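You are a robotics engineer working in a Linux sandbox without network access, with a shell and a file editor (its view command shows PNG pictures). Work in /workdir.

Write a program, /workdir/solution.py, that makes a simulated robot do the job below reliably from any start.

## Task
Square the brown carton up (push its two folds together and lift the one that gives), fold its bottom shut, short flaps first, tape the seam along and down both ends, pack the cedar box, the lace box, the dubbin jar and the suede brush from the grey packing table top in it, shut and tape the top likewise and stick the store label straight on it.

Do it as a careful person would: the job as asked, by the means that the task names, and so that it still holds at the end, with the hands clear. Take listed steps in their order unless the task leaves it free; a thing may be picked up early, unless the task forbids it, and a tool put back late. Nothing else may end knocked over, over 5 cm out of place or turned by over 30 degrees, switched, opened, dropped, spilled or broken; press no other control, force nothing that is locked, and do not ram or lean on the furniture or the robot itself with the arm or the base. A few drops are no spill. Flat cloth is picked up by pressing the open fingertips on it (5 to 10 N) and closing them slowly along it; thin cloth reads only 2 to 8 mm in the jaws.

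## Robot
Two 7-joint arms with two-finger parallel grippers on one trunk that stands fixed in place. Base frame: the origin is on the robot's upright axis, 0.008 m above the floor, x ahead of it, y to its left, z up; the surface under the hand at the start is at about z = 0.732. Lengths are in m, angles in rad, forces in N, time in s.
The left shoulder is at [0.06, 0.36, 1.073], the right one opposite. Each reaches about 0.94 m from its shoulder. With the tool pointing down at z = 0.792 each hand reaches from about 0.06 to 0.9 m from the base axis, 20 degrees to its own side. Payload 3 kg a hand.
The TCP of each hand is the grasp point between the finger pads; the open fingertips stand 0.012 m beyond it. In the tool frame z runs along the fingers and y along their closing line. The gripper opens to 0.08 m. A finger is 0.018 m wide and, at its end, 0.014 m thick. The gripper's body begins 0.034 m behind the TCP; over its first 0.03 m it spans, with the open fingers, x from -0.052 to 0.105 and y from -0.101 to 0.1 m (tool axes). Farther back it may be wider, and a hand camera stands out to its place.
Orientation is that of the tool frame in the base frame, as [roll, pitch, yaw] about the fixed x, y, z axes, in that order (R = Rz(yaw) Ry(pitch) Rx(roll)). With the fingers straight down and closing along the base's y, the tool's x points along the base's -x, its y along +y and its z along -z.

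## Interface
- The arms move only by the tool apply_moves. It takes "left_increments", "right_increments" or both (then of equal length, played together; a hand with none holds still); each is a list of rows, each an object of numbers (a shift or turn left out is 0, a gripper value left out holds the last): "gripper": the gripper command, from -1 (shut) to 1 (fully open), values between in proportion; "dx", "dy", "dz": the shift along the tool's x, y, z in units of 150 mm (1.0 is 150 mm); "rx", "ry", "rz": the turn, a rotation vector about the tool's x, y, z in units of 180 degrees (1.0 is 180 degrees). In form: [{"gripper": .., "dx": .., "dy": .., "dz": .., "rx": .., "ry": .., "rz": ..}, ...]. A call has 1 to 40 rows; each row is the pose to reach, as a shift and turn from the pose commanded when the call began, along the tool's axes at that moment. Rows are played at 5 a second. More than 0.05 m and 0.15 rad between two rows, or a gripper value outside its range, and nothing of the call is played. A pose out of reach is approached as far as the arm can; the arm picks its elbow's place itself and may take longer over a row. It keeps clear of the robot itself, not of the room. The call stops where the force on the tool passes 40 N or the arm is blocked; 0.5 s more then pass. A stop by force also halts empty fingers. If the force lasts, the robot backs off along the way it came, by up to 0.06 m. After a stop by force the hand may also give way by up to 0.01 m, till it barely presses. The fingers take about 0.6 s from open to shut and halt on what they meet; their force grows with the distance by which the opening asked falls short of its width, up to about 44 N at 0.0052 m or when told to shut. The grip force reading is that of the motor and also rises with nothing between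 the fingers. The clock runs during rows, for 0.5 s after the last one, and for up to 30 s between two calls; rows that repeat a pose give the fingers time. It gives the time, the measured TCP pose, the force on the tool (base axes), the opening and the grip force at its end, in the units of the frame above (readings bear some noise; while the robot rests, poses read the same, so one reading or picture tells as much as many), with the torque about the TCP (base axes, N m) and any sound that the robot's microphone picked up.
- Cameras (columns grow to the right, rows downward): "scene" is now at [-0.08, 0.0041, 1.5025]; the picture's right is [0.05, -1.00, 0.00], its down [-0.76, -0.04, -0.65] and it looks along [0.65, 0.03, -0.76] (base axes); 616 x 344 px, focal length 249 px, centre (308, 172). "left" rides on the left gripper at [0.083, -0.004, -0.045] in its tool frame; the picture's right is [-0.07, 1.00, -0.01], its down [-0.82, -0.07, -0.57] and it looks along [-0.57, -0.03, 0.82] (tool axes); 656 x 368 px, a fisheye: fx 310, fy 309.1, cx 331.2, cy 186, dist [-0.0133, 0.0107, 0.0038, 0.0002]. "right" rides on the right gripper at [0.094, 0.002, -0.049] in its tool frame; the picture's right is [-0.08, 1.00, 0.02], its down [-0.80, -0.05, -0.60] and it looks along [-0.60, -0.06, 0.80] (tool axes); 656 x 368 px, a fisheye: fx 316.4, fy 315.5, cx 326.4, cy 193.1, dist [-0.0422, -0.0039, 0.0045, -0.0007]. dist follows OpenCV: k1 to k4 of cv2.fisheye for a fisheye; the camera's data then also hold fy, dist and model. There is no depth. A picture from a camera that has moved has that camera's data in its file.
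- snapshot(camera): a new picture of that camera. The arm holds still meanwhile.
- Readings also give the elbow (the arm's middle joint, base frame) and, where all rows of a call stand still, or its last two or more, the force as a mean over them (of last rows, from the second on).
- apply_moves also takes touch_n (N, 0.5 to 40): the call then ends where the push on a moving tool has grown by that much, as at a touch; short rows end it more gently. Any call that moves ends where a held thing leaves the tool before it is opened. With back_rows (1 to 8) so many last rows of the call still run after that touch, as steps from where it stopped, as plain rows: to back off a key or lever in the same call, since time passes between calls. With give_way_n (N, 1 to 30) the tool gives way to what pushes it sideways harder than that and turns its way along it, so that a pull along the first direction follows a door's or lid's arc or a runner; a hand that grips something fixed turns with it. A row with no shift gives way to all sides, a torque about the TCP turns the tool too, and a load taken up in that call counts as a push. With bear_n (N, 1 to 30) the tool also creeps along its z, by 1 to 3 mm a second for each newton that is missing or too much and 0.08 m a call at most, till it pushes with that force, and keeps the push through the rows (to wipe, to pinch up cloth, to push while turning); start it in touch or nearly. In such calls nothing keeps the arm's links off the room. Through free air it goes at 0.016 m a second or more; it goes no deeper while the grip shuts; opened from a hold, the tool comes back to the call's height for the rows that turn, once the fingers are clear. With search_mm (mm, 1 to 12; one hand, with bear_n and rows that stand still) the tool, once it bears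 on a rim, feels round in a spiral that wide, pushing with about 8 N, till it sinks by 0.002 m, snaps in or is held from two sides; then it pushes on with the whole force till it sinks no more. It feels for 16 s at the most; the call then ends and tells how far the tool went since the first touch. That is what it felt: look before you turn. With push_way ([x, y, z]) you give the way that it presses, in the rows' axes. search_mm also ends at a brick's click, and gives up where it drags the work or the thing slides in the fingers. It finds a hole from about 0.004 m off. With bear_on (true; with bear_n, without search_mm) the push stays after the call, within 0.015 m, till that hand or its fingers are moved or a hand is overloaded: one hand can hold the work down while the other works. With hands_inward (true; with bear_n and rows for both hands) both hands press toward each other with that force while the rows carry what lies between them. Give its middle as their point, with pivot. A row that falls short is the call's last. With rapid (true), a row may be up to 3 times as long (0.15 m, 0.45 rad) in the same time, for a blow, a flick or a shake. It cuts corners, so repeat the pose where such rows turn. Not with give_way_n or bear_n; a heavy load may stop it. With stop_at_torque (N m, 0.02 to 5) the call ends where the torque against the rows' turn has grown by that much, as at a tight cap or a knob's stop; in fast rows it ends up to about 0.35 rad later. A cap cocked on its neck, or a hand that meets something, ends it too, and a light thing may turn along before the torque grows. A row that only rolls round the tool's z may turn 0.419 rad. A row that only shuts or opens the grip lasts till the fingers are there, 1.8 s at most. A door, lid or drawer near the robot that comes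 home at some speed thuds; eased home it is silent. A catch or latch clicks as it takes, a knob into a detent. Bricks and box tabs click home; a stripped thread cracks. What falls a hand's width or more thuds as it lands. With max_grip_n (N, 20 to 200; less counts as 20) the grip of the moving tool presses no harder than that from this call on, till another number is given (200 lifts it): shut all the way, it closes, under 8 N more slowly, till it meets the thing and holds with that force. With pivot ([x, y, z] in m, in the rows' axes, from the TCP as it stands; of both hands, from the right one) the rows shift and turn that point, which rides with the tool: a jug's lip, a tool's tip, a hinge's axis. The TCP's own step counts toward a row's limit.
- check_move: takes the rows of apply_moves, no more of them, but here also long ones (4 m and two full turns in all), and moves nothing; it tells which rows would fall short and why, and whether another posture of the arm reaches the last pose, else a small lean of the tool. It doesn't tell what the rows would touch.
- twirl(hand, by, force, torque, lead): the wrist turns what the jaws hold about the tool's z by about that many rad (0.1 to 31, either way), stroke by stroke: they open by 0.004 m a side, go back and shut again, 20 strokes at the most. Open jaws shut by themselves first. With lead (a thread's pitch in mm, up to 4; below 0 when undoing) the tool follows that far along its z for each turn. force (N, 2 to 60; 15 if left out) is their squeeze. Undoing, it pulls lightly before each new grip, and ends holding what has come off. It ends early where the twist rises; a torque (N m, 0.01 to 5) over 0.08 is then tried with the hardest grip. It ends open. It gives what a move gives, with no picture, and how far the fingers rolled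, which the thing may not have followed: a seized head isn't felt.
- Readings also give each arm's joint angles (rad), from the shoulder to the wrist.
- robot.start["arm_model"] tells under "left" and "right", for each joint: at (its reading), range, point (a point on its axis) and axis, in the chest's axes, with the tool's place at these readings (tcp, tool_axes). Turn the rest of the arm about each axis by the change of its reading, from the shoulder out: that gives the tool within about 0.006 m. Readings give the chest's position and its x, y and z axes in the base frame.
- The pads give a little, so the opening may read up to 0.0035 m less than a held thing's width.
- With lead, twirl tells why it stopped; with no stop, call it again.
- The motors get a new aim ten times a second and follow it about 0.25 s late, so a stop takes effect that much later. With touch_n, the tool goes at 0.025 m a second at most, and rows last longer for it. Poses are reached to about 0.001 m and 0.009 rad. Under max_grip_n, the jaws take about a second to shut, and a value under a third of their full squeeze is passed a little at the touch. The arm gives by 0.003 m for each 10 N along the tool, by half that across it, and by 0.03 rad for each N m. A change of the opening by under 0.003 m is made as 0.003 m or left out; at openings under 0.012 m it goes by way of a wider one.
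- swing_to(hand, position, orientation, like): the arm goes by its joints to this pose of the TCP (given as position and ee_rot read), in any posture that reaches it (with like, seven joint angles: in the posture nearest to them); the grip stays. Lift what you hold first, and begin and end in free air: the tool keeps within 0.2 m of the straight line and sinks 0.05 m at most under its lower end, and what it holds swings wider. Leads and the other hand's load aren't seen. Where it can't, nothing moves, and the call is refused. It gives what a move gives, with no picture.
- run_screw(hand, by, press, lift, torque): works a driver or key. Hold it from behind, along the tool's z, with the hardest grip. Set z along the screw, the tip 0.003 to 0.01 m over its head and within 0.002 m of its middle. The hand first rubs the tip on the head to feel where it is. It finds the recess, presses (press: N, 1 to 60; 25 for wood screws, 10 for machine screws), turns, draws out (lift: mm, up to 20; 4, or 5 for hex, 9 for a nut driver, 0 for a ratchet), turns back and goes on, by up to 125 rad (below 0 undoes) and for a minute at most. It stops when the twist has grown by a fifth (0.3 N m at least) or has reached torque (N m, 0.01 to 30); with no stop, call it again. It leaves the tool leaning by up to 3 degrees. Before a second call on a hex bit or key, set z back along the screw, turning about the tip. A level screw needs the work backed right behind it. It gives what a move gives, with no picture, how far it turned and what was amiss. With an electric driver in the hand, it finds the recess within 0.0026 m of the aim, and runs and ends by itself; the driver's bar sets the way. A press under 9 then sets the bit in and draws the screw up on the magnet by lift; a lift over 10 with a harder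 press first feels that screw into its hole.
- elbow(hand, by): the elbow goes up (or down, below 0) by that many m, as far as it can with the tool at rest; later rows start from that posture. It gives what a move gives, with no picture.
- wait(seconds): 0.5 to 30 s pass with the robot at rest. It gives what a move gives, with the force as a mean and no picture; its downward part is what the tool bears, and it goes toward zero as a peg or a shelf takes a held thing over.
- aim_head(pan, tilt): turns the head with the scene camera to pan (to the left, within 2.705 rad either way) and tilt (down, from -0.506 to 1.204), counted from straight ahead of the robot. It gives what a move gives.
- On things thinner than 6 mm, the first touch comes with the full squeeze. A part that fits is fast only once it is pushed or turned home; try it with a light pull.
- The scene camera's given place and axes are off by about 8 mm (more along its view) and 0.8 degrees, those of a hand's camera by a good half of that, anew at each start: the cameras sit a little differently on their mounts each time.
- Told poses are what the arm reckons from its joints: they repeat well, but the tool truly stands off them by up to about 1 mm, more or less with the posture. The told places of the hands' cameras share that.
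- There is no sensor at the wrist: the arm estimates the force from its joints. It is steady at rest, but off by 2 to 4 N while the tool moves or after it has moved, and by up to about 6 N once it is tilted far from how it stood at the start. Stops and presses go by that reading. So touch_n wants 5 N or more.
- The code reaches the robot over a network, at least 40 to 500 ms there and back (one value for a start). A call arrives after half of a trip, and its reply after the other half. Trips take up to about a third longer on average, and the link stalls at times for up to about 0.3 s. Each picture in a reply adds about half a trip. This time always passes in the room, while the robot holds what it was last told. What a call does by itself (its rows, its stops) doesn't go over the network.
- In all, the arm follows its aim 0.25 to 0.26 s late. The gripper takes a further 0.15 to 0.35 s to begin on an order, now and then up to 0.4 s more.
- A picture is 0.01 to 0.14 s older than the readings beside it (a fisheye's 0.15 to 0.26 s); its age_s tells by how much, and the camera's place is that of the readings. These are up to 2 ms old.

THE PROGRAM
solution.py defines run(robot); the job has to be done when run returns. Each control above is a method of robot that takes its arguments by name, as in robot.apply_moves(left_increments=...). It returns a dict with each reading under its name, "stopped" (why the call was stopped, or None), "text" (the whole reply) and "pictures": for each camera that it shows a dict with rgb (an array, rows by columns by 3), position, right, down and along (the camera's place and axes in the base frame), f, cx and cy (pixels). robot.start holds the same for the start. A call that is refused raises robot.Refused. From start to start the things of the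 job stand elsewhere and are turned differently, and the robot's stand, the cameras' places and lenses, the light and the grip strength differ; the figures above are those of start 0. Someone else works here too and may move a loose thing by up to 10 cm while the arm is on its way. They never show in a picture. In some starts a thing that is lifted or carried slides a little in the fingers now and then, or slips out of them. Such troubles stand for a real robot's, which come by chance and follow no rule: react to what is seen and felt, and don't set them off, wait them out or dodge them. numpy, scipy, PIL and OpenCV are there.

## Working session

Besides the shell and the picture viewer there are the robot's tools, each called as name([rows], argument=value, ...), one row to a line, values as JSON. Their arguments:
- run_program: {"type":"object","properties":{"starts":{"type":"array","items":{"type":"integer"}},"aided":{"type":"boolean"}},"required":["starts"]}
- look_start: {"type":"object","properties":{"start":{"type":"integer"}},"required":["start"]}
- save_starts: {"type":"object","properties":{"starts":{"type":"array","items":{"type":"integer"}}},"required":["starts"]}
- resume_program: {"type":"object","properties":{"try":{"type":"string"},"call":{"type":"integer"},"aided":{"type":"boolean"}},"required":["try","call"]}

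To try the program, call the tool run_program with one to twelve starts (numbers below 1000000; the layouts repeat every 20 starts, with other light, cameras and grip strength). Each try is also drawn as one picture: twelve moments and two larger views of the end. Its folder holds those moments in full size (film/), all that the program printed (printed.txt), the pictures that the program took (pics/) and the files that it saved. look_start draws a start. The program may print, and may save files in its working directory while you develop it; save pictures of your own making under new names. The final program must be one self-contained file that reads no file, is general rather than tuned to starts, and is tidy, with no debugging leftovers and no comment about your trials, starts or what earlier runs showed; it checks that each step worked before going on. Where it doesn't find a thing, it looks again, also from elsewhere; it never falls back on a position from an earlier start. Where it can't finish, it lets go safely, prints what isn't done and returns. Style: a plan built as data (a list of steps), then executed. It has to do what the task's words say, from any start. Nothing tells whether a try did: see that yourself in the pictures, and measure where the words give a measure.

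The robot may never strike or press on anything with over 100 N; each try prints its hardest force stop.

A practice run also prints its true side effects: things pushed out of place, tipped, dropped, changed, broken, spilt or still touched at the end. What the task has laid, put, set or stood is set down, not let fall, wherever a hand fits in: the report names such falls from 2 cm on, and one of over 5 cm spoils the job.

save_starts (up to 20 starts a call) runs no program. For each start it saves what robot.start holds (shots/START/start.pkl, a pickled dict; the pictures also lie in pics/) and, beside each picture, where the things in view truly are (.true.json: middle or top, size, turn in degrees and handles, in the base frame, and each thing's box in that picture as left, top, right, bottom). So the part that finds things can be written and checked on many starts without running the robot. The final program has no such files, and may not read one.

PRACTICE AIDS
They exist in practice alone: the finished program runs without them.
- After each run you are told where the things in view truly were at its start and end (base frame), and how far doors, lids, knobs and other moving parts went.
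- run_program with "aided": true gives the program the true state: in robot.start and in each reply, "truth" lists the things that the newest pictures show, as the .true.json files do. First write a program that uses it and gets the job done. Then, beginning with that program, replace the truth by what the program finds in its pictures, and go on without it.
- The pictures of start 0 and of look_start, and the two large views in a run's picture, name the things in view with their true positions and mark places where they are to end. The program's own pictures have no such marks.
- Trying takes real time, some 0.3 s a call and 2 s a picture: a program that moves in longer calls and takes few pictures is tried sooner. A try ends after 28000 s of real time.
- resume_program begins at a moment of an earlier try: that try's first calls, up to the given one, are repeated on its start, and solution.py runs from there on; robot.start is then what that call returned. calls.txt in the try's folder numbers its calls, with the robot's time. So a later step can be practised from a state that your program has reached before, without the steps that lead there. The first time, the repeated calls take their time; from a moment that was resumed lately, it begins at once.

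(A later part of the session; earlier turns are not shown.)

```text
truly, parts that move: brown carton back bottom flap turns from 90 (shut) to 0 (open) degrees: 0 at the start, -2.2 to 90.3 on the way, 90 at the end; brown carton back wall turns from 90 (shut) to 0 (open) degrees: 178 at the start, 58.5 to 178 on the way, 92.5 at the end; brown carton front bottom flap turns from 90 (shut) to 0 (open) degrees: 0 at the start, -2.5 to 90.3 on the way, 90 at the end; brown carton left bottom flap turns from 90 (shut) to 0 (open) degrees: 0 at the start, 0 to 96.2 on the way, 89.7 at the end; brown carton back top flap turns from 90 (shut) to 0 (open) degrees: 0 at the start, -48.7 to 90.3 on the way, 90.3 at the end; brown carton left wall turns from 90 (shut) to 0 (open) degrees: 2 at the start, 2 to 121.5 on the way, 87.5 at the end; brown carton right bottom flap turns from 90 (shut) to 0 (open) degrees: -0 at the start, -0 to 97.4 on the way, 89.7 at the end; brown carton left top flap turns from 90 (shut) to 0 (open) degrees: 0 at the start, 0 to 96.2 on the way, 90 at the end
Trying to stick the label on: out of reach
While freeing the right hand: out of reach
Trying to stick the label on: out of reach
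While freeing the right hand: out of reach
Trying to stick the label on: out of reach
While freeing the right hand: out of reach
Not done: stick the label on; take the hands away

start 113: the program ran to its end; ended at 167 s after 102 calls; force stops 3, the hardest at 44 N; side effects: none; picture: runs/075_start113/film.png
truly, at the start (base frame, m): brown carton middle [0.45, 0.117, 0.746], turned -69.0 degrees; cedar box middle [0.621, 0.551, 0.763], turned -12.0 degrees; brown carton inside top [0.408, 0.101, 0.823], turned -69.0 degrees; lace box middle [0.605, 0.301, 0.758], turned 87.0 degrees; dubbin jar middle [0.514, 0.465, 0.767], turned 62.0 degrees; suede brush middle [0.454, 0.321, 0.761], turned 11.0 degrees; store label middle [0.644, -0.357, 0.82], turned -73.0 degrees; brown carton back bottom flap middle [0.42, -0.055, 0.756], turned to 0.0 degrees (shut 90.0, open 0.0); brown carton back wall middle [0.503, -0.023, 0.756], turned to 178.0 degrees (shut 90.0, open 0.0); brown carton front bottom flap middle [0.367, 0.086, 0.746], turned to 0.0 degrees (shut 90.0, open 0.0); red tape gun middle [0.512, -0.213, 0.774], turned 14.0 degrees; brown carton left bottom flap middle [0.358, 0.12, 0.753], turned to 0.0 degrees (shut 90.0, open 0.0); brown carton back top flap middle [0.586, 0.008, 0.756], turned to 0.0 degrees (shut 90.0, open 0.0); brown carton left wall middle [0.437, 0.15, 0.753], turned to 2.0 degrees (shut 90.0, open 0.0); brown carton left top flap middle [0.517, 0.18, 0.753], turned to 0.0 degrees (shut 90.0, open 0.0); store box lid middle [0.851, 0.539, 0.871], turned -82.0 degrees
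truly, at the end (base frame, m): cedar box middle [0.621, 0.551, 0.763], turned -12.0 degrees; brown carton inside top [0.387, 0.211, 0.823], turned -88.0 degrees; lace box middle [0.599, 0.361, 0.758], turned 97.0 degrees; dubbin jar middle [0.514, 0.465, 0.767], turned 62.0 degrees; suede brush middle [0.4, 0.393, 0.761], turned 8.0 degrees; store label middle [0.644, -0.357, 0.82], turned -73.0 degrees; brown carton right wall middle [0.438, 0.027, 0.749], turned to 2.0 degrees (shut 90.0, open 0.0); brown carton left wall middle [0.43, 0.248, 0.753], turned to 2.0 degrees (shut 90.0, open 0.0); brown carton back wall middle [0.437, 0.063, 0.756], turned to 178.0 degrees (shut 90.0, open 0.0); brown carton right bottom flap middle [0.353, 0.025, 0.749], turned to 0.0 degrees (shut 90.0, open 0.0); brown carton right top flap middle [0.523, 0.031, 0.749], turned to 0.0 degrees (shut 90.0, open 0.0); brown carton left bottom flap middle [0.345, 0.245, 0.753], turned to 0.4 degrees (shut 90.0, open 0.0); brown carton left top flap middle [0.515, 0.251, 0.753], turned to 0.4 degrees (shut 90.0, open 0.0); brown carton back bottom flap middle [0.348, 0.06, 0.756], turned to -0.0 degrees (shut 90.0, open 0.0); brown carton back top flap middle [0.525, 0.066, 0.756], turned to -0.4 degrees (shut 90.0, open 0.0); red tape gun middle [0.512, -0.213, 0.774], turned 14.0 degrees
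truly, parts that move: brown carton back bottom flap turns from 90 (shut) to 0 (open) degrees: 0 at the start, 0 to 0.4 on the way, -0 at the end; brown carton back wall turns from 90 (shut) to 0 (open) degrees: 178 at the start, 178 to 178 on the way, 178 at the end; brown carton front bottom flap turns from 90 (shut) to 0 (open) degrees: 0 at the start, 0 to 0 on the way, -0 at the end; brown carton left bottom flap turns from 90 (shut) to 0 (open) degrees: 0 at the start, 0 to 0.4 on the way, 0.4 at the end; brown carton back top flap turns from 90 (shut) to 0 (open) degrees: 0 at the start, -0.4 to 0.4 on the way, -0.4 at the end; brown carton left wall turns from 90 (shut) to 0 (open) degrees: 2 at the start, 2 to 2 on the way, 2 at the end; brown carton left top flap turns from 90 (shut) to 0 (open) degrees: 0 at the start, 0 to 0.4 on the way, 0.4 at the end; brown carton right bottom flap turns from 90 (shut) to 0 (open) degrees: -0 at the start, -0 to -0 on the way, 0 at the end
Trying to square the carton up: stopped in row 12 (right hand): the force on the tool passed its limit at 42 N (the readings are from after the stop); the commanded pose is now the measured one
Trying to square the carton up: stopped in row 11 (right hand): the force on the tool passed its limit at 42 N (the readings are from after the stop); the commanded pose is now the measured one
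Trying to square the carton up: stopped in row 12 (right hand): the force on the tool passed its limit at 44 N (the readings are from after the stop); the commanded pose is now the measured one
Not done: square the carton up; stand it bottom up; fold the short bottom flaps; turn the seam toward the robot; fold the long bottom flaps; tape the bottom; turn the carton over; bend the long top flaps out; pack the suede brush; pack the cedar box; pack the lace box; pack the dubbin jar; fold the short top flaps; fold the long top flaps; tape the top; stick the label on; take the hands away

start 114: the program ran to its end; ended at 258 s after 141 calls; force stops 0; side effects: none; picture: runs/075_start114/film.png
truly, at the start (base frame, m): brown carton middle [0.674, 0.003, 0.739], turned -76.0 degrees; cedar box middle [0.731, 0.35, 0.755], turned 171.0 degrees; brown carton inside top [0.631, -0.008, 0.815], turned -76.0 degrees; lace box middle [0.766, 0.243, 0.75], turned 123.0 degrees; dubbin jar middle [0.424, 0.098, 0.759], turned -125.0 degrees; suede brush middle [0.583, 0.23, 0.753], turned -171.0 degrees; store label middle [0.383, -0.528, 0.812], turned -118.0 degrees; brown carton back bottom flap middle [0.624, -0.164, 0.748], turned to 0.0 degrees (shut 90.0, open 0.0); red tape gun middle [0.549, -0.37, 0.766], turned -45.0 degrees; brown carton back wall middle [0.71, -0.142, 0.748], turned to 178.0 degrees (shut 90.0, open 0.0); brown carton front bottom flap middle [0.588, -0.018, 0.739], turned to 0.0 degrees (shut 90.0, open 0.0); brown carton left bottom flap middle [0.583, 0.017, 0.745], turned to 0.0 degrees (shut 90.0, open 0.0); brown carton back top flap middle [0.797, -0.121, 0.748], turned to 0.0 degrees (shut 90.0, open 0.0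); brown carton left wall middle [0.666, 0.037, 0.745], turned to 2.0 degrees (shut 90.0, open 0.0); label feeder middle [0.417, -0.546, 0.774], turned -118.0 degrees; brown carton front top flap middle [0.76, 0.025, 0.739], turned to 0.0 degrees (shut 90.0, open 0.0)
truly, at the end (base frame, m): brown carton middle [0.56, 0.024, 0.863], turned 0.0 degrees; cedar box middle [0.731, 0.35, 0.755], turned 171.0 degrees; brown carton inside top [0.56, 0.101, 0.908], turned 0.0 degrees; lace box middle [0.766, 0.243, 0.75], turned 123.0 degrees; dubbin jar middle [0.412, -0.166, 0.759], turned -121.0 degrees; suede brush middle [0.571, 0.367, 0.753], turned 178.0 degrees; store label middle [0.383, -0.528, 0.812], turned -118.0 degrees; brown carton front bottom flap middle [0.56, 0.046, 0.946], turned to 34.3 degrees (shut 90.0, open 0.0); brown carton right bottom flap middle [0.638, 0.103, 0.916], turned to 81.6 degrees (shut 90.0, open 0.0); brown carton back bottom flap middle [0.567, 0.178, 0.952], turned to -0.7 degrees (shut 90.0, open 0.0); brown carton left bottom flap middle [0.49, 0.099, 0.911], turned to 88.4 degrees (shut 90.0, open 0.0); brown carton right wall middle [0.675, 0.101, 0.863], turned to 87.4 degrees (shut 90.0, open 0.0); brown carton back wall middle [0.567, 0.178, 0.863], turned to 92.6 degrees (shut 90.0, open 0.0); brown carton left wall middle [0.452, 0.101, 0.863], turned to 87.4 degrees (shut 90.0, open 0.0); brown carton front top flap middle [0.56, 0.025, 0.775], turned to 0.9 degrees (shut 90.0, open 0.0); brown carton right top flap middle [0.675, 0.101, 0.778], turned to 0.1 degrees (shut 90.0, open 0.0)
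truly, parts that move: brown carton back bottom flap turns from 90 (shut) to 0 (open) degrees: 0 at the start, -2.2 to 0.2 on the way, -0.7 at the end; brown carton back wall turns from 90 (shut) to 0 (open) degrees: 178 at the start, 58.5 to 178 on the way, 92.6 at the end; brown carton front bottom flap turns from 90 (shut) to 0 (open) degrees: 0 at the start, -2.4 to 67.2 on the way, 34.3 at the end; brown carton left bottom flap turns from 90 (shut) to 0 (open) degrees: 0 at the start, 0 to 101.1 on the way, 88.4 at the end; brown carton back top flap turns from 90 (shut) to 0 (open) degrees: 0 at the start, 0 to 1.2 on the way, 0.4 at the end; brown carton left wall turns from 90 (shut) to 0 (open) degrees: 2 at the start, 2 to 121.5 on the way, 87.4 at the end; brown carton front top flap turns from 90 (shut) to 0 (open) degrees: 0 at the start, 0 to 2.8 on the way, 0.9 at the end; brown carton right bottom flap turns from 90 (shut) to 0 (open) degrees: -0 at the start, -0 to 97 on the way, 81.6 at the end
Trying to fold the long bottom flaps: out of reach
Trying to fold the long bottom flaps: out of reach
While freeing the left hand: out of reach
While raising the right hand: out of reach
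Trying to fold the long bottom flaps: out of reach
While freeing the left hand: out of reach
While raising the right hand: out of reach
Not done: fold the long bottom flaps; tape the bottom; turn the carton over; bend the long top flaps out; pack the suede brush; pack the cedar box; pack the lace box; pack the dubbin jar; fold the short top flaps; fold the long top flaps; tape the top; stick the label on; take the hands away

start 115: the program ran to its end; ended at 190 s after 106 calls; force stops 0; side effects: none; picture: runs/075_start115/film.png
truly, at the start (base frame, m): brown carton middle [0.592, 0.039, 0.742], turned -52.0 degrees; cedar box middle [0.571, 0.498, 0.759], turned -10.0 degrees; brown carton inside top [0.557, 0.012, 0.819], turned -52.0 degrees; lace box middle [0.783, 0.421, 0.754], turned 18.0 degrees; dubbin jar middle [0.655, 0.27, 0.763], turned 43.0 degrees; suede brush middle [0.56, 0.288, 0.757], turned -93.0 degrees; store label middle [0.51, -0.435, 0.816], turned -95.0 degrees; brown carton left bottom flap middle [0.504, 0.015, 0.749], turned to 0.0 degrees (shut 90.0, open 0.0); brown carton front bottom flap middle [0.522, -0.015, 0.742], turned to 0.0 degrees (shut 90.0, open 0.0); brown carton left wall middle [0.571, 0.067, 0.749], turned to 2.0 degrees (shut 90.0, open 0.0); brown carton back bottom flap middle [0.614, -0.134, 0.751], turned to 0.0 degrees (shut 90.0, open 0.0); red tape gun middle [0.526, -0.265, 0.77], turned 5.0 degrees; brown carton left top flap middle [0.638, 0.119, 0.749], turned to 0.0 degrees (shut 90.0, open 0.0); brown carton back wall middle [0.684, -0.079, 0.751], turned to 178.0 degrees (shut 90.0, open 0.0); brown carton front top flap middle [0.662, 0.094, 0.742], turned to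 0.0 degrees (shut 90.0, open 0.0)
truly, at the end (base frame, m): brown carton middle [0.559, 0.08, 0.742], turned -58.0 degrees; cedar box middle [0.571, 0.498, 0.759], turned -10.0 degrees; lace box middle [0.783, 0.421, 0.754], turned 18.0 degrees; dubbin jar middle [0.657, 0.297, 0.763], turned 31.0 degrees; suede brush middle [0.542, 0.335, 0.757], turned -129.0 degrees; store label middle [0.51, -0.435, 0.816], turned -95.0 degrees; brown carton back bottom flap middle [0.529, -0.041, 0.868], turned to 0.5 degrees (shut 90.0, open 0.0); brown carton back wall middle [0.604, 0.006, 0.868], turned to 125.5 degrees (shut 90.0, open 0.0); brown carton left bottom flap middle [0.451, 0.093, 0.806], turned to 0.1 degrees (shut 90.0, open 0.0); brown carton right bottom flap middle [0.568, -0.097, 0.804], turned to 0.0 degrees (shut 90.0, open 0.0); brown carton front bottom flap middle [0.483, 0.033, 0.742], turned to 0.0 degrees (shut 90.0, open 0.0); brown carton left wall middle [0.523, 0.137, 0.807], turned to 54.5 degrees (shut 90.0, open 0.0); brown carton right wall middle [0.64, -0.052, 0.804], turned to 54.5 degrees (shut 90.0, open 0.0); brown carton left top flap middle [0.595, 0.182, 0.806], turned to 0.4 degrees (shut 90.0, open 0.0); brown carton back top flap middle [0.68, 0.052, 0.868], turned to 0.0 degrees (shut 90.0, open 0.0); red tape gun middle [0.526, -0.265, 0.77], turned 5.0 degrees
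truly, parts that move: brown carton left bottom flap turns from 90 (shut) to 0 (open) degrees: 0 at the start, 0 to 0.1 on the way, 0.1 at the end; brown carton front bottom flap turns from 90 (shut) to 0 (open) degrees: 0 at the start, 0 to 0 on the way, 0 at the end; brown carton left wall turns from 90 (shut) to 0 (open) degrees: 2 at the start, 2 to 121.8 on the way, 54.5 at the end; brown carton back bottom flap turns from 90 (shut) to 0 (open) degrees: 0 at the start, 0 to 0.5 on the way, 0.5 at the end; brown carton left top flap turns from 90 (shut) to 0 (open) degrees: 0 at the start, 0 to 0.4 on the way, 0.4 at the end; brown carton back wall turns from 90 (shut) to 0 (open) degrees: 178 at the start, 58.2 to 178 on the way, 125.5 at the end; brown carton front top flap turns from 90 (shut) to 0 (open) degrees: 0 at the start, 0 to 0 on the way, 0 at the end; brown carton back top flap turns from 90 (shut) to 0 (open) degrees: 0 at the start, 0 to 0 on the way, 0 at the end
Trying to stand it bottom up: out of reach
Trying to stand it bottom up: out of reach
Trying to stand it bottom up: out of reach
Not done: stand it bottom up; fold the short bottom flaps; turn the seam toward the robot; fold the long bottom flaps; tape the bottom; turn the carton over; bend the long top flaps out; pack the suede brush; pack the cedar box; pack the lace box; pack the dubbin jar; fold the short top flaps; fold the long top flaps; tape the top; stick the label on; take the hands away

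start 116: the program ran to its end; ended at 167 s after 88 calls; force stops 3, the hardest at 43 N; side effects: none; picture: runs/075_start116/film.png
truly, at the start (base frame, m): brown carton middle [0.573, 0.106, 0.75], turned -81.0 degrees; cedar box middle [0.597, 0.357, 0.766], turned -94.0 degrees; brown carton inside top [0.529, 0.099, 0.827], turned -81.0 degrees; lace box middle [0.707, 0.281, 0.761], turned -54.0 degrees; dubbin jar middle [0.385, 0.531, 0.77], turned -122.0 degrees; suede brush middle [0.428, 0.329, 0.764], turned 116.0 degrees; store label middle [0.609, -0.449, 0.823], turned -43.0 degrees; brown carton back bottom flap middle [0.51, -0.056, 0.759], turned to 0.0 degrees (shut 90.0, open 0.0); brown carton back wall middle [0.598, -0.042, 0.759], turned to 178.0 degrees (shut 90.0, open 0.0); brown carton front bottom flap middle [0.486, 0.092, 0.75], turned to 0.0 degrees (shut 90.0, open 0.0); brown carton left wall middle [0.568, 0.141, 0.756], turned to 2.0 degrees (shut 90.0, open 0.0); brown carton left bottom flap middle [0.484, 0.127, 0.756], turned to 0.0 degrees (shut 90.0, open 0.0); red tape gun middle [0.638, -0.219, 0.777], turned -6.0 degrees; brown carton back top flap middle [0.685, -0.027, 0.759], turned to 0.0 degrees (shut 90.0, open 0.0); brown carton left top flap middle [0.652, 0.155, 0.756], turned to 0.0 degrees (shut 90.0, open 0.0); brown carton front top flap middle [0.661, 0.121, 0.75], turned to 0.0 degrees (shut 90.0, open 0.0)
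truly, at the end (base frame, m): brown carton middle [0.561, 0.173, 0.75], turned -98.0 degrees; cedar box middle [0.597, 0.357, 0.766], turned -94.0 degrees; brown carton inside top [0.516, 0.179, 0.827], turned -98.0 degrees; lace box middle [0.71, 0.304, 0.761], turned 12.0 degrees; dubbin jar middle [0.385, 0.531, 0.77], turned -122.0 degrees; suede brush middle [0.423, 0.34, 0.772], turned 117.0 degrees; store label middle [0.609, -0.449, 0.823], turned -43.0 degrees; brown carton left wall middle [0.565, 0.207, 0.756], turned to 2.0 degrees (shut 90.0, open 0.0); brown carton right wall middle [0.535, -0.011, 0.753], turned to 2.0 degrees (shut 90.0, open 0.0); brown carton back wall middle [0.54, 0.024, 0.759], turned to 178.0 degrees (shut 90.0, open 0.0); brown carton right bottom flap middle [0.451, 0.001, 0.753], turned to 0.1 degrees (shut 90.0, open 0.0); brown carton left top flap middle [0.65, 0.196, 0.757], turned to -0.2 degrees (shut 90.0, open 0.0); brown carton left bottom flap middle [0.481, 0.219, 0.756], turned to 0.1 degrees (shut 90.0, open 0.0); brown carton right top flap middle [0.619, -0.022, 0.753], turned to 0.7 degrees (shut 90.0, open 0.0); brown carton back bottom flap middle [0.452, 0.036, 0.759], turned to -0.2 degrees (shut 90.0, open 0.0); brown carton back top flap middle [0.628, 0.012, 0.759], turned to -0.6 degrees (shut 90.0, open 0.0)
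truly, parts that move: brown carton back bottom flap turns from 90 (shut) to 0 (open) degrees: 0 at the start, -0.2 to 0.4 on the way, -0.2 at the end; brown carton back wall turns from 90 (shut) to 0 (open) degrees: 178 at the start, 178 to 178 on the way, 178 at the end; brown carton front bottom flap turns from 90 (shut) to 0 (open) degrees: 0 at the start, -0.2 to 0.3 on the way, 0.3 at the end; brown carton left wall turns from 90 (shut) to 0 (open) degrees: 2 at the start, 2 to 2 on the way, 2 at the end; brown carton left bottom flap turns from 90 (shut) to 0 (open) degrees: 0 at the start, 0 to 0.5 on the way, 0.1 at the end; brown carton back top flap turns from 90 (shut) to 0 (open) degrees: 0 at the start, -0.6 to 0.4 on the way, -0.6 at the end; brown carton left top flap turns from 90 (shut) to 0 (open) degrees: 0 at the start, -0.8 to 0.2 on the way, -0.2 at the end; brown carton front top flap turns from 90 (shut) to 0 (open) degrees: 0 at the start, 0 to 0.5 on the way, 0.5 at the end
Trying to square the carton up: stopped in row 15 (right hand): the force on the tool passed its limit at 42 N (the readings are from after the stop); the commanded pose is now the measured one
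Trying to square the carton up: stopped in row 14 (right hand): the force on the tool passed its limit at 43 N (the readings are from after the stop); the commanded pose is now the measured one
Trying to square the carton up: stopped in row 14 (right hand): the force on the tool passed its limit at 42 N (the readings are from after the stop); the commanded pose is now the measured one
Not done: square the carton up; stand it bottom up; fold the short bottom flaps; turn the seam toward the robot; fold the long bottom flaps; tape the bottom; turn the carton over; bend the long top flaps out; pack the suede brush; pack the cedar box; pack the lace box; pack the dubbin jar; fold the short top flaps; fold the long top flaps; tape the top; stick the label on; take the hands away

start 117: the program ran to its end; ended at 166 s after 100 calls; force stops 3, the hardest at 45 N; side effects: none; picture: runs/075_start117/film.png
truly, at the start (base frame, m): brown carton middle [0.483, 0.14, 0.742], turned -59.0 degrees; cedar box middle [0.546, 0.498, 0.758], turned 119.0 degrees; brown carton inside top [0.445, 0.117, 0.818], turned -59.0 degrees; lace box middle [0.603, 0.29, 0.753], turned -81.0 degrees; dubbin jar middle [0.378, 0.342, 0.762], turned -137.0 degrees; suede brush middle [0.295, 0.463, 0.756], turned -48.0 degrees; store label middle [0.609, -0.397, 0.815], turned -50.0 degrees; brown carton back bottom flap middle [0.483, -0.034, 0.751], turned to 0.0 degrees (shut 90.0, open 0.0); brown carton back wall middle [0.559, 0.011, 0.751], turned to 178.0 degrees (shut 90.0, open 0.0); red tape gun middle [0.541, -0.203, 0.769], turned 4.0 degrees; brown carton front bottom flap middle [0.406, 0.095, 0.742], turned to 0.0 degrees (shut 90.0, open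 0.0); brown carton back top flap middle [0.636, 0.056, 0.751], turned to 0.0 degrees (shut 90.0, open 0.0); brown carton left bottom flap middle [0.392, 0.127, 0.748], turned to 0.0 degrees (shut 90.0, open 0.0); brown carton left top flap middle [0.538, 0.213, 0.748], turned to 0.0 degrees (shut 90.0, open 0.0); brown carton left wall middle [0.465, 0.17, 0.748], turned to 2.0 degrees (shut 90.0, open 0.0); brown carton front top flap middle [0.559, 0.185, 0.742], turned to 0.0 degrees (shut 90.0, open 0.0)
truly, at the end (base frame, m): brown carton middle [0.465, 0.239, 0.742], turned -87.0 degrees; cedar box middle [0.546, 0.498, 0.758], turned 119.0 degrees; brown carton inside top [0.42, 0.237, 0.818], turned -87.0 degrees; lace box middle [0.61, 0.289, 0.753], turned -87.0 degrees; dubbin jar middle [0.402, 0.518, 0.762], turned -127.0 degrees; suede brush middle [0.311, 0.459, 0.756], turned -20.0 degrees; store label middle [0.609, -0.397, 0.815], turned -50.0 degrees; brown carton left wall middle [0.463, 0.274, 0.748], turned to 2.0 degrees (shut 90.0, open 0.0); brown carton right wall middle [0.474, 0.054, 0.744], turned to 2.0 degrees (shut 90.0, open 0.0); brown carton back wall middle [0.472, 0.089, 0.751], turned to 178.0 degrees (shut 90.0, open 0.0); brown carton left bottom flap middle [0.379, 0.27, 0.749], turned to -1.0 degrees (shut 90.0, open 0.0); brown carton left top flap middle [0.548, 0.278, 0.748], turned to 0.1 degrees (shut 90.0, open 0.0); brown carton right top flap middle [0.559, 0.058, 0.744], turned to -0.1 degrees (shut 90.0, open 0.0); brown carton right bottom flap middle [0.389, 0.05, 0.745], turned to 0.8 degrees (shut 90.0, open 0.0); brown carton back top flap middle [0.561, 0.093, 0.75], turned to 0.4 degrees (shut 90.0,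 open 0.0); brown carton back bottom flap middle [0.383, 0.085, 0.751], turned to -0.5 degrees (shut 90.0, open 0.0)
truly, parts that move: brown carton back bottom flap turns from 90 (shut) to 0 (open) degrees: 0 at the start, -0.5 to 0 on the way, -0.5 at the end; brown carton back wall turns from 90 (shut) to 0 (open) degrees: 178 at the start, 178 to 178 on the way, 178 at the end; brown carton front bottom flap turns from 90 (shut) to 0 (open) degrees: 0 at the start, 0 to 1.1 on the way, 1 at the end; brown carton back top flap turns from 90 (shut) to 0 (open) degrees: 0 at the start, -0.4 to 0.4 on the way, 0.4 at the end; brown carton left bottom flap turns from 90 (shut) to 0 (open) degrees: 0 at the start, -1 to 0 on the way, -1 at the end; brown carton left top flap turns from 90 (shut) to 0 (open) degrees: 0 at the start, -0.8 to 0.1 on the way, 0.1 at the end; brown carton left wall turns from 90 (shut) to 0 (open) degrees: 2 at the start, 2 to 2 on the way, 2 at the end; brown carton front top flap turns from 90 (shut) to 0 (open) degrees: 0 at the start, 0 to 0.8 on the way, 0.1 at the end
Trying to square the carton up: stopped in row 13 (right hand): the force on the tool passed its limit at 43 N (the readings are from after the stop); the commanded pose is now the measured one
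Trying to square the carton up: stopped in row 13 (right hand): the force on the tool passed its limit at 43 N (the readings are from after the stop); the commanded pose is now the measured one
Trying to square the carton up: stopped in row 14 (right hand): the force on the tool passed its limit at 45 N (the readings are from after the stop); the commanded pose is now the measured one
Not done: square the carton up; stand it bottom up; fold the short bottom flaps; turn the seam toward the robot; fold the long bottom flaps; tape the bottom; turn the carton over; bend the long top flaps out; pack the suede brush; pack the cedar box; pack the lace box; pack the dubbin jar; fold the short top flaps; fold the long top flaps; tape the top; stick the label on; take the hands away

start 118: the program ran to its end; ended at 114 s after 82 calls; force stops 0; side effects: none; picture: runs/075_start118/film.png
truly, at the start (base frame, m): brown carton middle [0.603, 0.359, 0.734], turned -67.0 degrees; cedar box middle [0.501, 0.753, 0.75], turned 26.0 degrees; brown carton inside top [0.562, 0.342, 0.81], turned -67.0 degrees; lace box middle [0.61, 0.561, 0.745], turned -102.0 degrees; dubbin jar middle [0.422, 0.525, 0.754], turned -81.0 degrees; suede brush middle [0.36, 0.639, 0.748], turned 148.0 degrees; store label middle [0.725, -0.202, 0.807], turned -43.0 degrees; red tape gun middle [0.625, 0.023, 0.761], turned -8.0 degrees; brown carton back bottom flap middle [0.579, 0.187, 0.743], turned to 0.0 degrees (shut 90.0, open 0.0); brown carton back wall middle [0.661, 0.221, 0.743], turned to 178.0 degrees (shut 90.0, open 0.0); brown carton left bottom flap middle [0.511, 0.359, 0.74], turned to 0.0 degrees (shut 90.0, open 0.0); brown carton left wall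 middle [0.589, 0.392, 0.74], turned to 2.0 degrees (shut 90.0, open 0.0); brown carton front bottom flap middle [0.521, 0.325, 0.734], turned to 0.0 degrees (shut 90.0, open 0.0); brown carton back top flap middle [0.743, 0.255, 0.743], turned to 0.0 degrees (shut 90.0, open 0.0); brown carton left top flap middle [0.668, 0.424, 0.74], turned to 0.0 degrees (shut 90.0, open 0.0); brown carton front top flap middle [0.685, 0.394, 0.734], turned to 0.0 degrees (shut 90.0, open 0.0)
truly, at the end (base frame, m): brown carton middle [0.603, 0.359, 0.734], turned -67.0 degrees; cedar box middle [0.501, 0.753, 0.75], turned 26.0 degrees; brown carton inside top [0.562, 0.342, 0.81], turned -67.0 degrees; lace box middle [0.606, 0.605, 0.745], turned -106.0 degrees; dubbin jar middle [0.501, 0.622, 0.754], turned -94.0 degrees; suede brush middle [0.36, 0.639, 0.748], turned 148.0 degrees; store label middle [0.725, -0.202, 0.807], turned -43.0 degrees; brown carton back wall middle [0.661, 0.221, 0.743], turned to 178.0 degrees (shut 90.0, open 0.0); brown carton right wall middle [0.675, 0.188, 0.736], turned to 2.0 degrees (shut 90.0, open 0.0); brown carton right bottom flap middle [0.596, 0.156, 0.736], turned to -0.0 degrees (shut 90.0, open 0.0); brown carton back bottom flap middle [0.579, 0.187, 0.743], turned to 0.0 degrees (shut 90.0, open 0.0); brown carton right top flap middle [0.753, 0.221, 0.736], turned to -0.0 degrees (shut 90.0, open 0.0); brown carton back top flap middle [0.743, 0.255, 0.743], turned to 0.0 degrees (shut 90.0, open 0.0); red tape gun middle [0.625, 0.023, 0.761], turned -8.0 degrees; brown carton left wall middle [0.59, 0.392, 0.74], turned to 2.0 degrees (shut 90.0, open 0.0); brown carton left bottom flap middle [0.511, 0.359, 0.74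], turned to 0.0 degrees (shut 90.0, open 0.0)
truly, parts that move: brown carton back bottom flap turns from 90 (shut) to 0 (open) degrees: 0 at the start, 0 to 0 on the way, 0 at the end; brown carton back wall turns from 90 (shut) to 0 (open) degrees: 178 at the start, 178 to 178 on the way, 178 at the end; brown carton left bottom flap turns from 90 (shut) to 0 (open) degrees: 0 at the start, 0 to 0 on the way, 0 at the end; brown carton left wall turns from 90 (shut) to 0 (open) degrees: 2 at the start, 2 to 2 on the way, 2 at the end; brown carton front bottom flap turns from 90 (shut) to 0 (open) degrees: 0 at the start, 0 to 0 on the way, 0 at the end; brown carton back top flap turns from 90 (shut) to 0 (open) degrees: 0 at the start, 0 to 0 on the way, 0 at the end; brown carton left top flap turns from 90 (shut) to 0 (open) degrees: 0 at the start, 0 to 0 on the way, 0 at the end; brown carton front top flap turns from 90 (shut) to 0 (open) degrees: 0 at the start, 0 to 0 on the way, 0 at the end
Trying to slide the flat carton clear: out of reach
While raising the right hand: out of reach
Trying to slide the flat carton clear: out of reach
While raising the right hand: out of reach
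Trying to slide the flat carton clear: out of reach
While raising the right hand: out of reach
Not done: slide the flat carton clear; square the carton up; stand it bottom up; fold the short bottom flaps; turn the seam toward the robot; fold the long bottom flaps; tape the bottom; turn the carton over; bend the long top flaps out; pack the suede brush; pack the cedar box; pack the lace box; pack the dubbin jar; fold the short top flaps; fold the long top flaps; tape the top; stick the label on; take the hands away

start 119: the program ran to its end; ended at 540 s after 306 calls; force stops 0; side effects: none; picture: runs/075_start119/film.png
truly, at the start (base frame, m): brown carton middle [0.515, -0.057, 0.733], turned -128.0 degrees; cedar box middle [0.574, 0.293, 0.749], turned -7.0 degrees; brown carton inside top [0.48, -0.029, 0.81], turned -128.0 degrees; lace box middle [0.488, 0.208, 0.744], turned 69.0 degrees; dubbin jar middle [0.722, 0.308, 0.753], turned -48.0 degrees; suede brush middle [0.718, 0.129, 0.747], turned 91.0 degrees; store label middle [0.46, -0.544, 0.806], turned -97.0 degrees; brown carton left bottom flap middle [0.47, 0.023, 0.739], turned to 0.0 degrees (shut 90.0, open 0.0); brown carton front bottom flap middle [0.445, -0.002, 0.733], turned to 0.0 degrees (shut 90.0, open 0.0); brown carton left wall middle [0.537, -0.029, 0.739], turned to 2.0 degrees (shut 90.0, open 0.0); leaflet middle [0.89, -0.165, 0.864], turned -91.0 degrees; brown carton left top flap middle [0.603, -0.082, 0.739], turned to 0.0 degrees (shut 90.0, open 0.0); brown carton front top flap middle [0.585, -0.112, 0.733], turned to 0.0 degrees (shut 90.0, open 0.0); brown carton back top flap middle [0.492, -0.229, 0.742], turned to 0.0 degrees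 (shut 90.0, open 0.0); red tape gun middle [0.474, -0.357, 0.76], turned -14.0 degrees; brown carton back wall middle [0.422, -0.174, 0.742], turned to 178.0 degrees (shut 90.0, open 0.0)
truly, at the end (base frame, m): brown carton middle [0.522, -0.019, 0.783], turned 178.0 degrees; cedar box middle [0.529, 0.063, 0.753], turned -92.0 degrees; brown carton inside top [0.525, 0.058, 0.739], turned 178.0 degrees; lace box middle [0.471, 0.061, 0.783], turned 89.0 degrees; dubbin jar middle [0.722, 0.308, 0.753], turned -48.0 degrees; suede brush middle [0.463, 0.064, 0.754], turned 90.0 degrees; store label middle [0.46, -0.544, 0.806], turned -97.0 degrees; brown carton front top flap middle [0.522, -0.048, 0.859], turned to -49.7 degrees (shut 90.0, open 0.0); brown carton left top flap middle [0.634, 0.054, 0.868], turned to 0.0 degrees (shut 90.0, open 0.0); brown carton right top flap middle [0.41, 0.062, 0.868], turned to 0.3 degrees (shut 90.0, open 0.0); brown carton back top flap middle [0.522, 0.163, 0.859], turned to -48.5 degrees (shut 90.0, open 0.0); brown carton left wall middle [0.634, 0.054, 0.783], turned to 87.5 degrees (shut 90.0, open 0.0); brown carton right wall middle [0.41, 0.062, 0.783], turned to 87.5 degrees (shut 90.0, open 0.0); brown carton front bottom flap middle [0.524, 0.019, 0.733], turned to 90.2 degrees (shut 90.0, open 0.0); brown carton back wall middle [0.521, 0.135, 0.783], turned to 92.5 degrees (shut 90.0, open 0.0); brown carton left bottom flap middle [0.595, 0.054, 0.737], turned to 89.9 degrees (shut 90.0, open 0.0)
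truly, parts that move: brown carton left bottom flap turns from 90 (shut) to 0 (open) degrees: 0 at the start, 0 to 99.2 on the way, 89.9 at the end; brown carton front bottom flap turns from 90 (shut) to 0 (open) degrees: 0 at the start, -2.4 to 90.3 on the way, 90.2 at the end; brown carton left wall turns from 90 (shut) to 0 (open) degrees: 2 at the start, 2 to 121.6 on the way, 87.5 at the end; brown carton left top flap turns from 90 (shut) to 0 (open) degrees: 0 at the start, 0 to 0.1 on the way, 0 at the end; brown carton front top flap turns from 90 (shut) to 0 (open) degrees: 0 at the start, -49.8 to 7.5 on the way, -49.7 at the end; brown carton back top flap turns from 90 (shut) to 0 (open) degrees: 0 at the start, -48.6 to 1.3 on the way, -48.5 at the end; brown carton back wall turns from 90 (shut) to 0 (open) degrees: 178 at the start, 58.4 to 178 on the way, 92.5 at the end; brown carton right wall turns from 90 (shut) to 0 (open) degrees: 2 at the start, 2 to 121.6 on the way, 87.5 at the end
Trying to stand it bottom up: out of reach
Trying to pack the dubbin jar: out of reach
While freeing the left hand: out of reach
Trying to pack the dubbin jar: out of reach
While freeing the left hand: out of reach
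While freeing the right hand: out of reach
Trying to pack the dubbin jar: out of reach
While freeing the left hand: out of reach
While freeing the right hand: out of reach
Not done: pack the dubbin jar; fold the short top flaps; fold the long top flaps; tape the top; stick the label on; take the hands away
```

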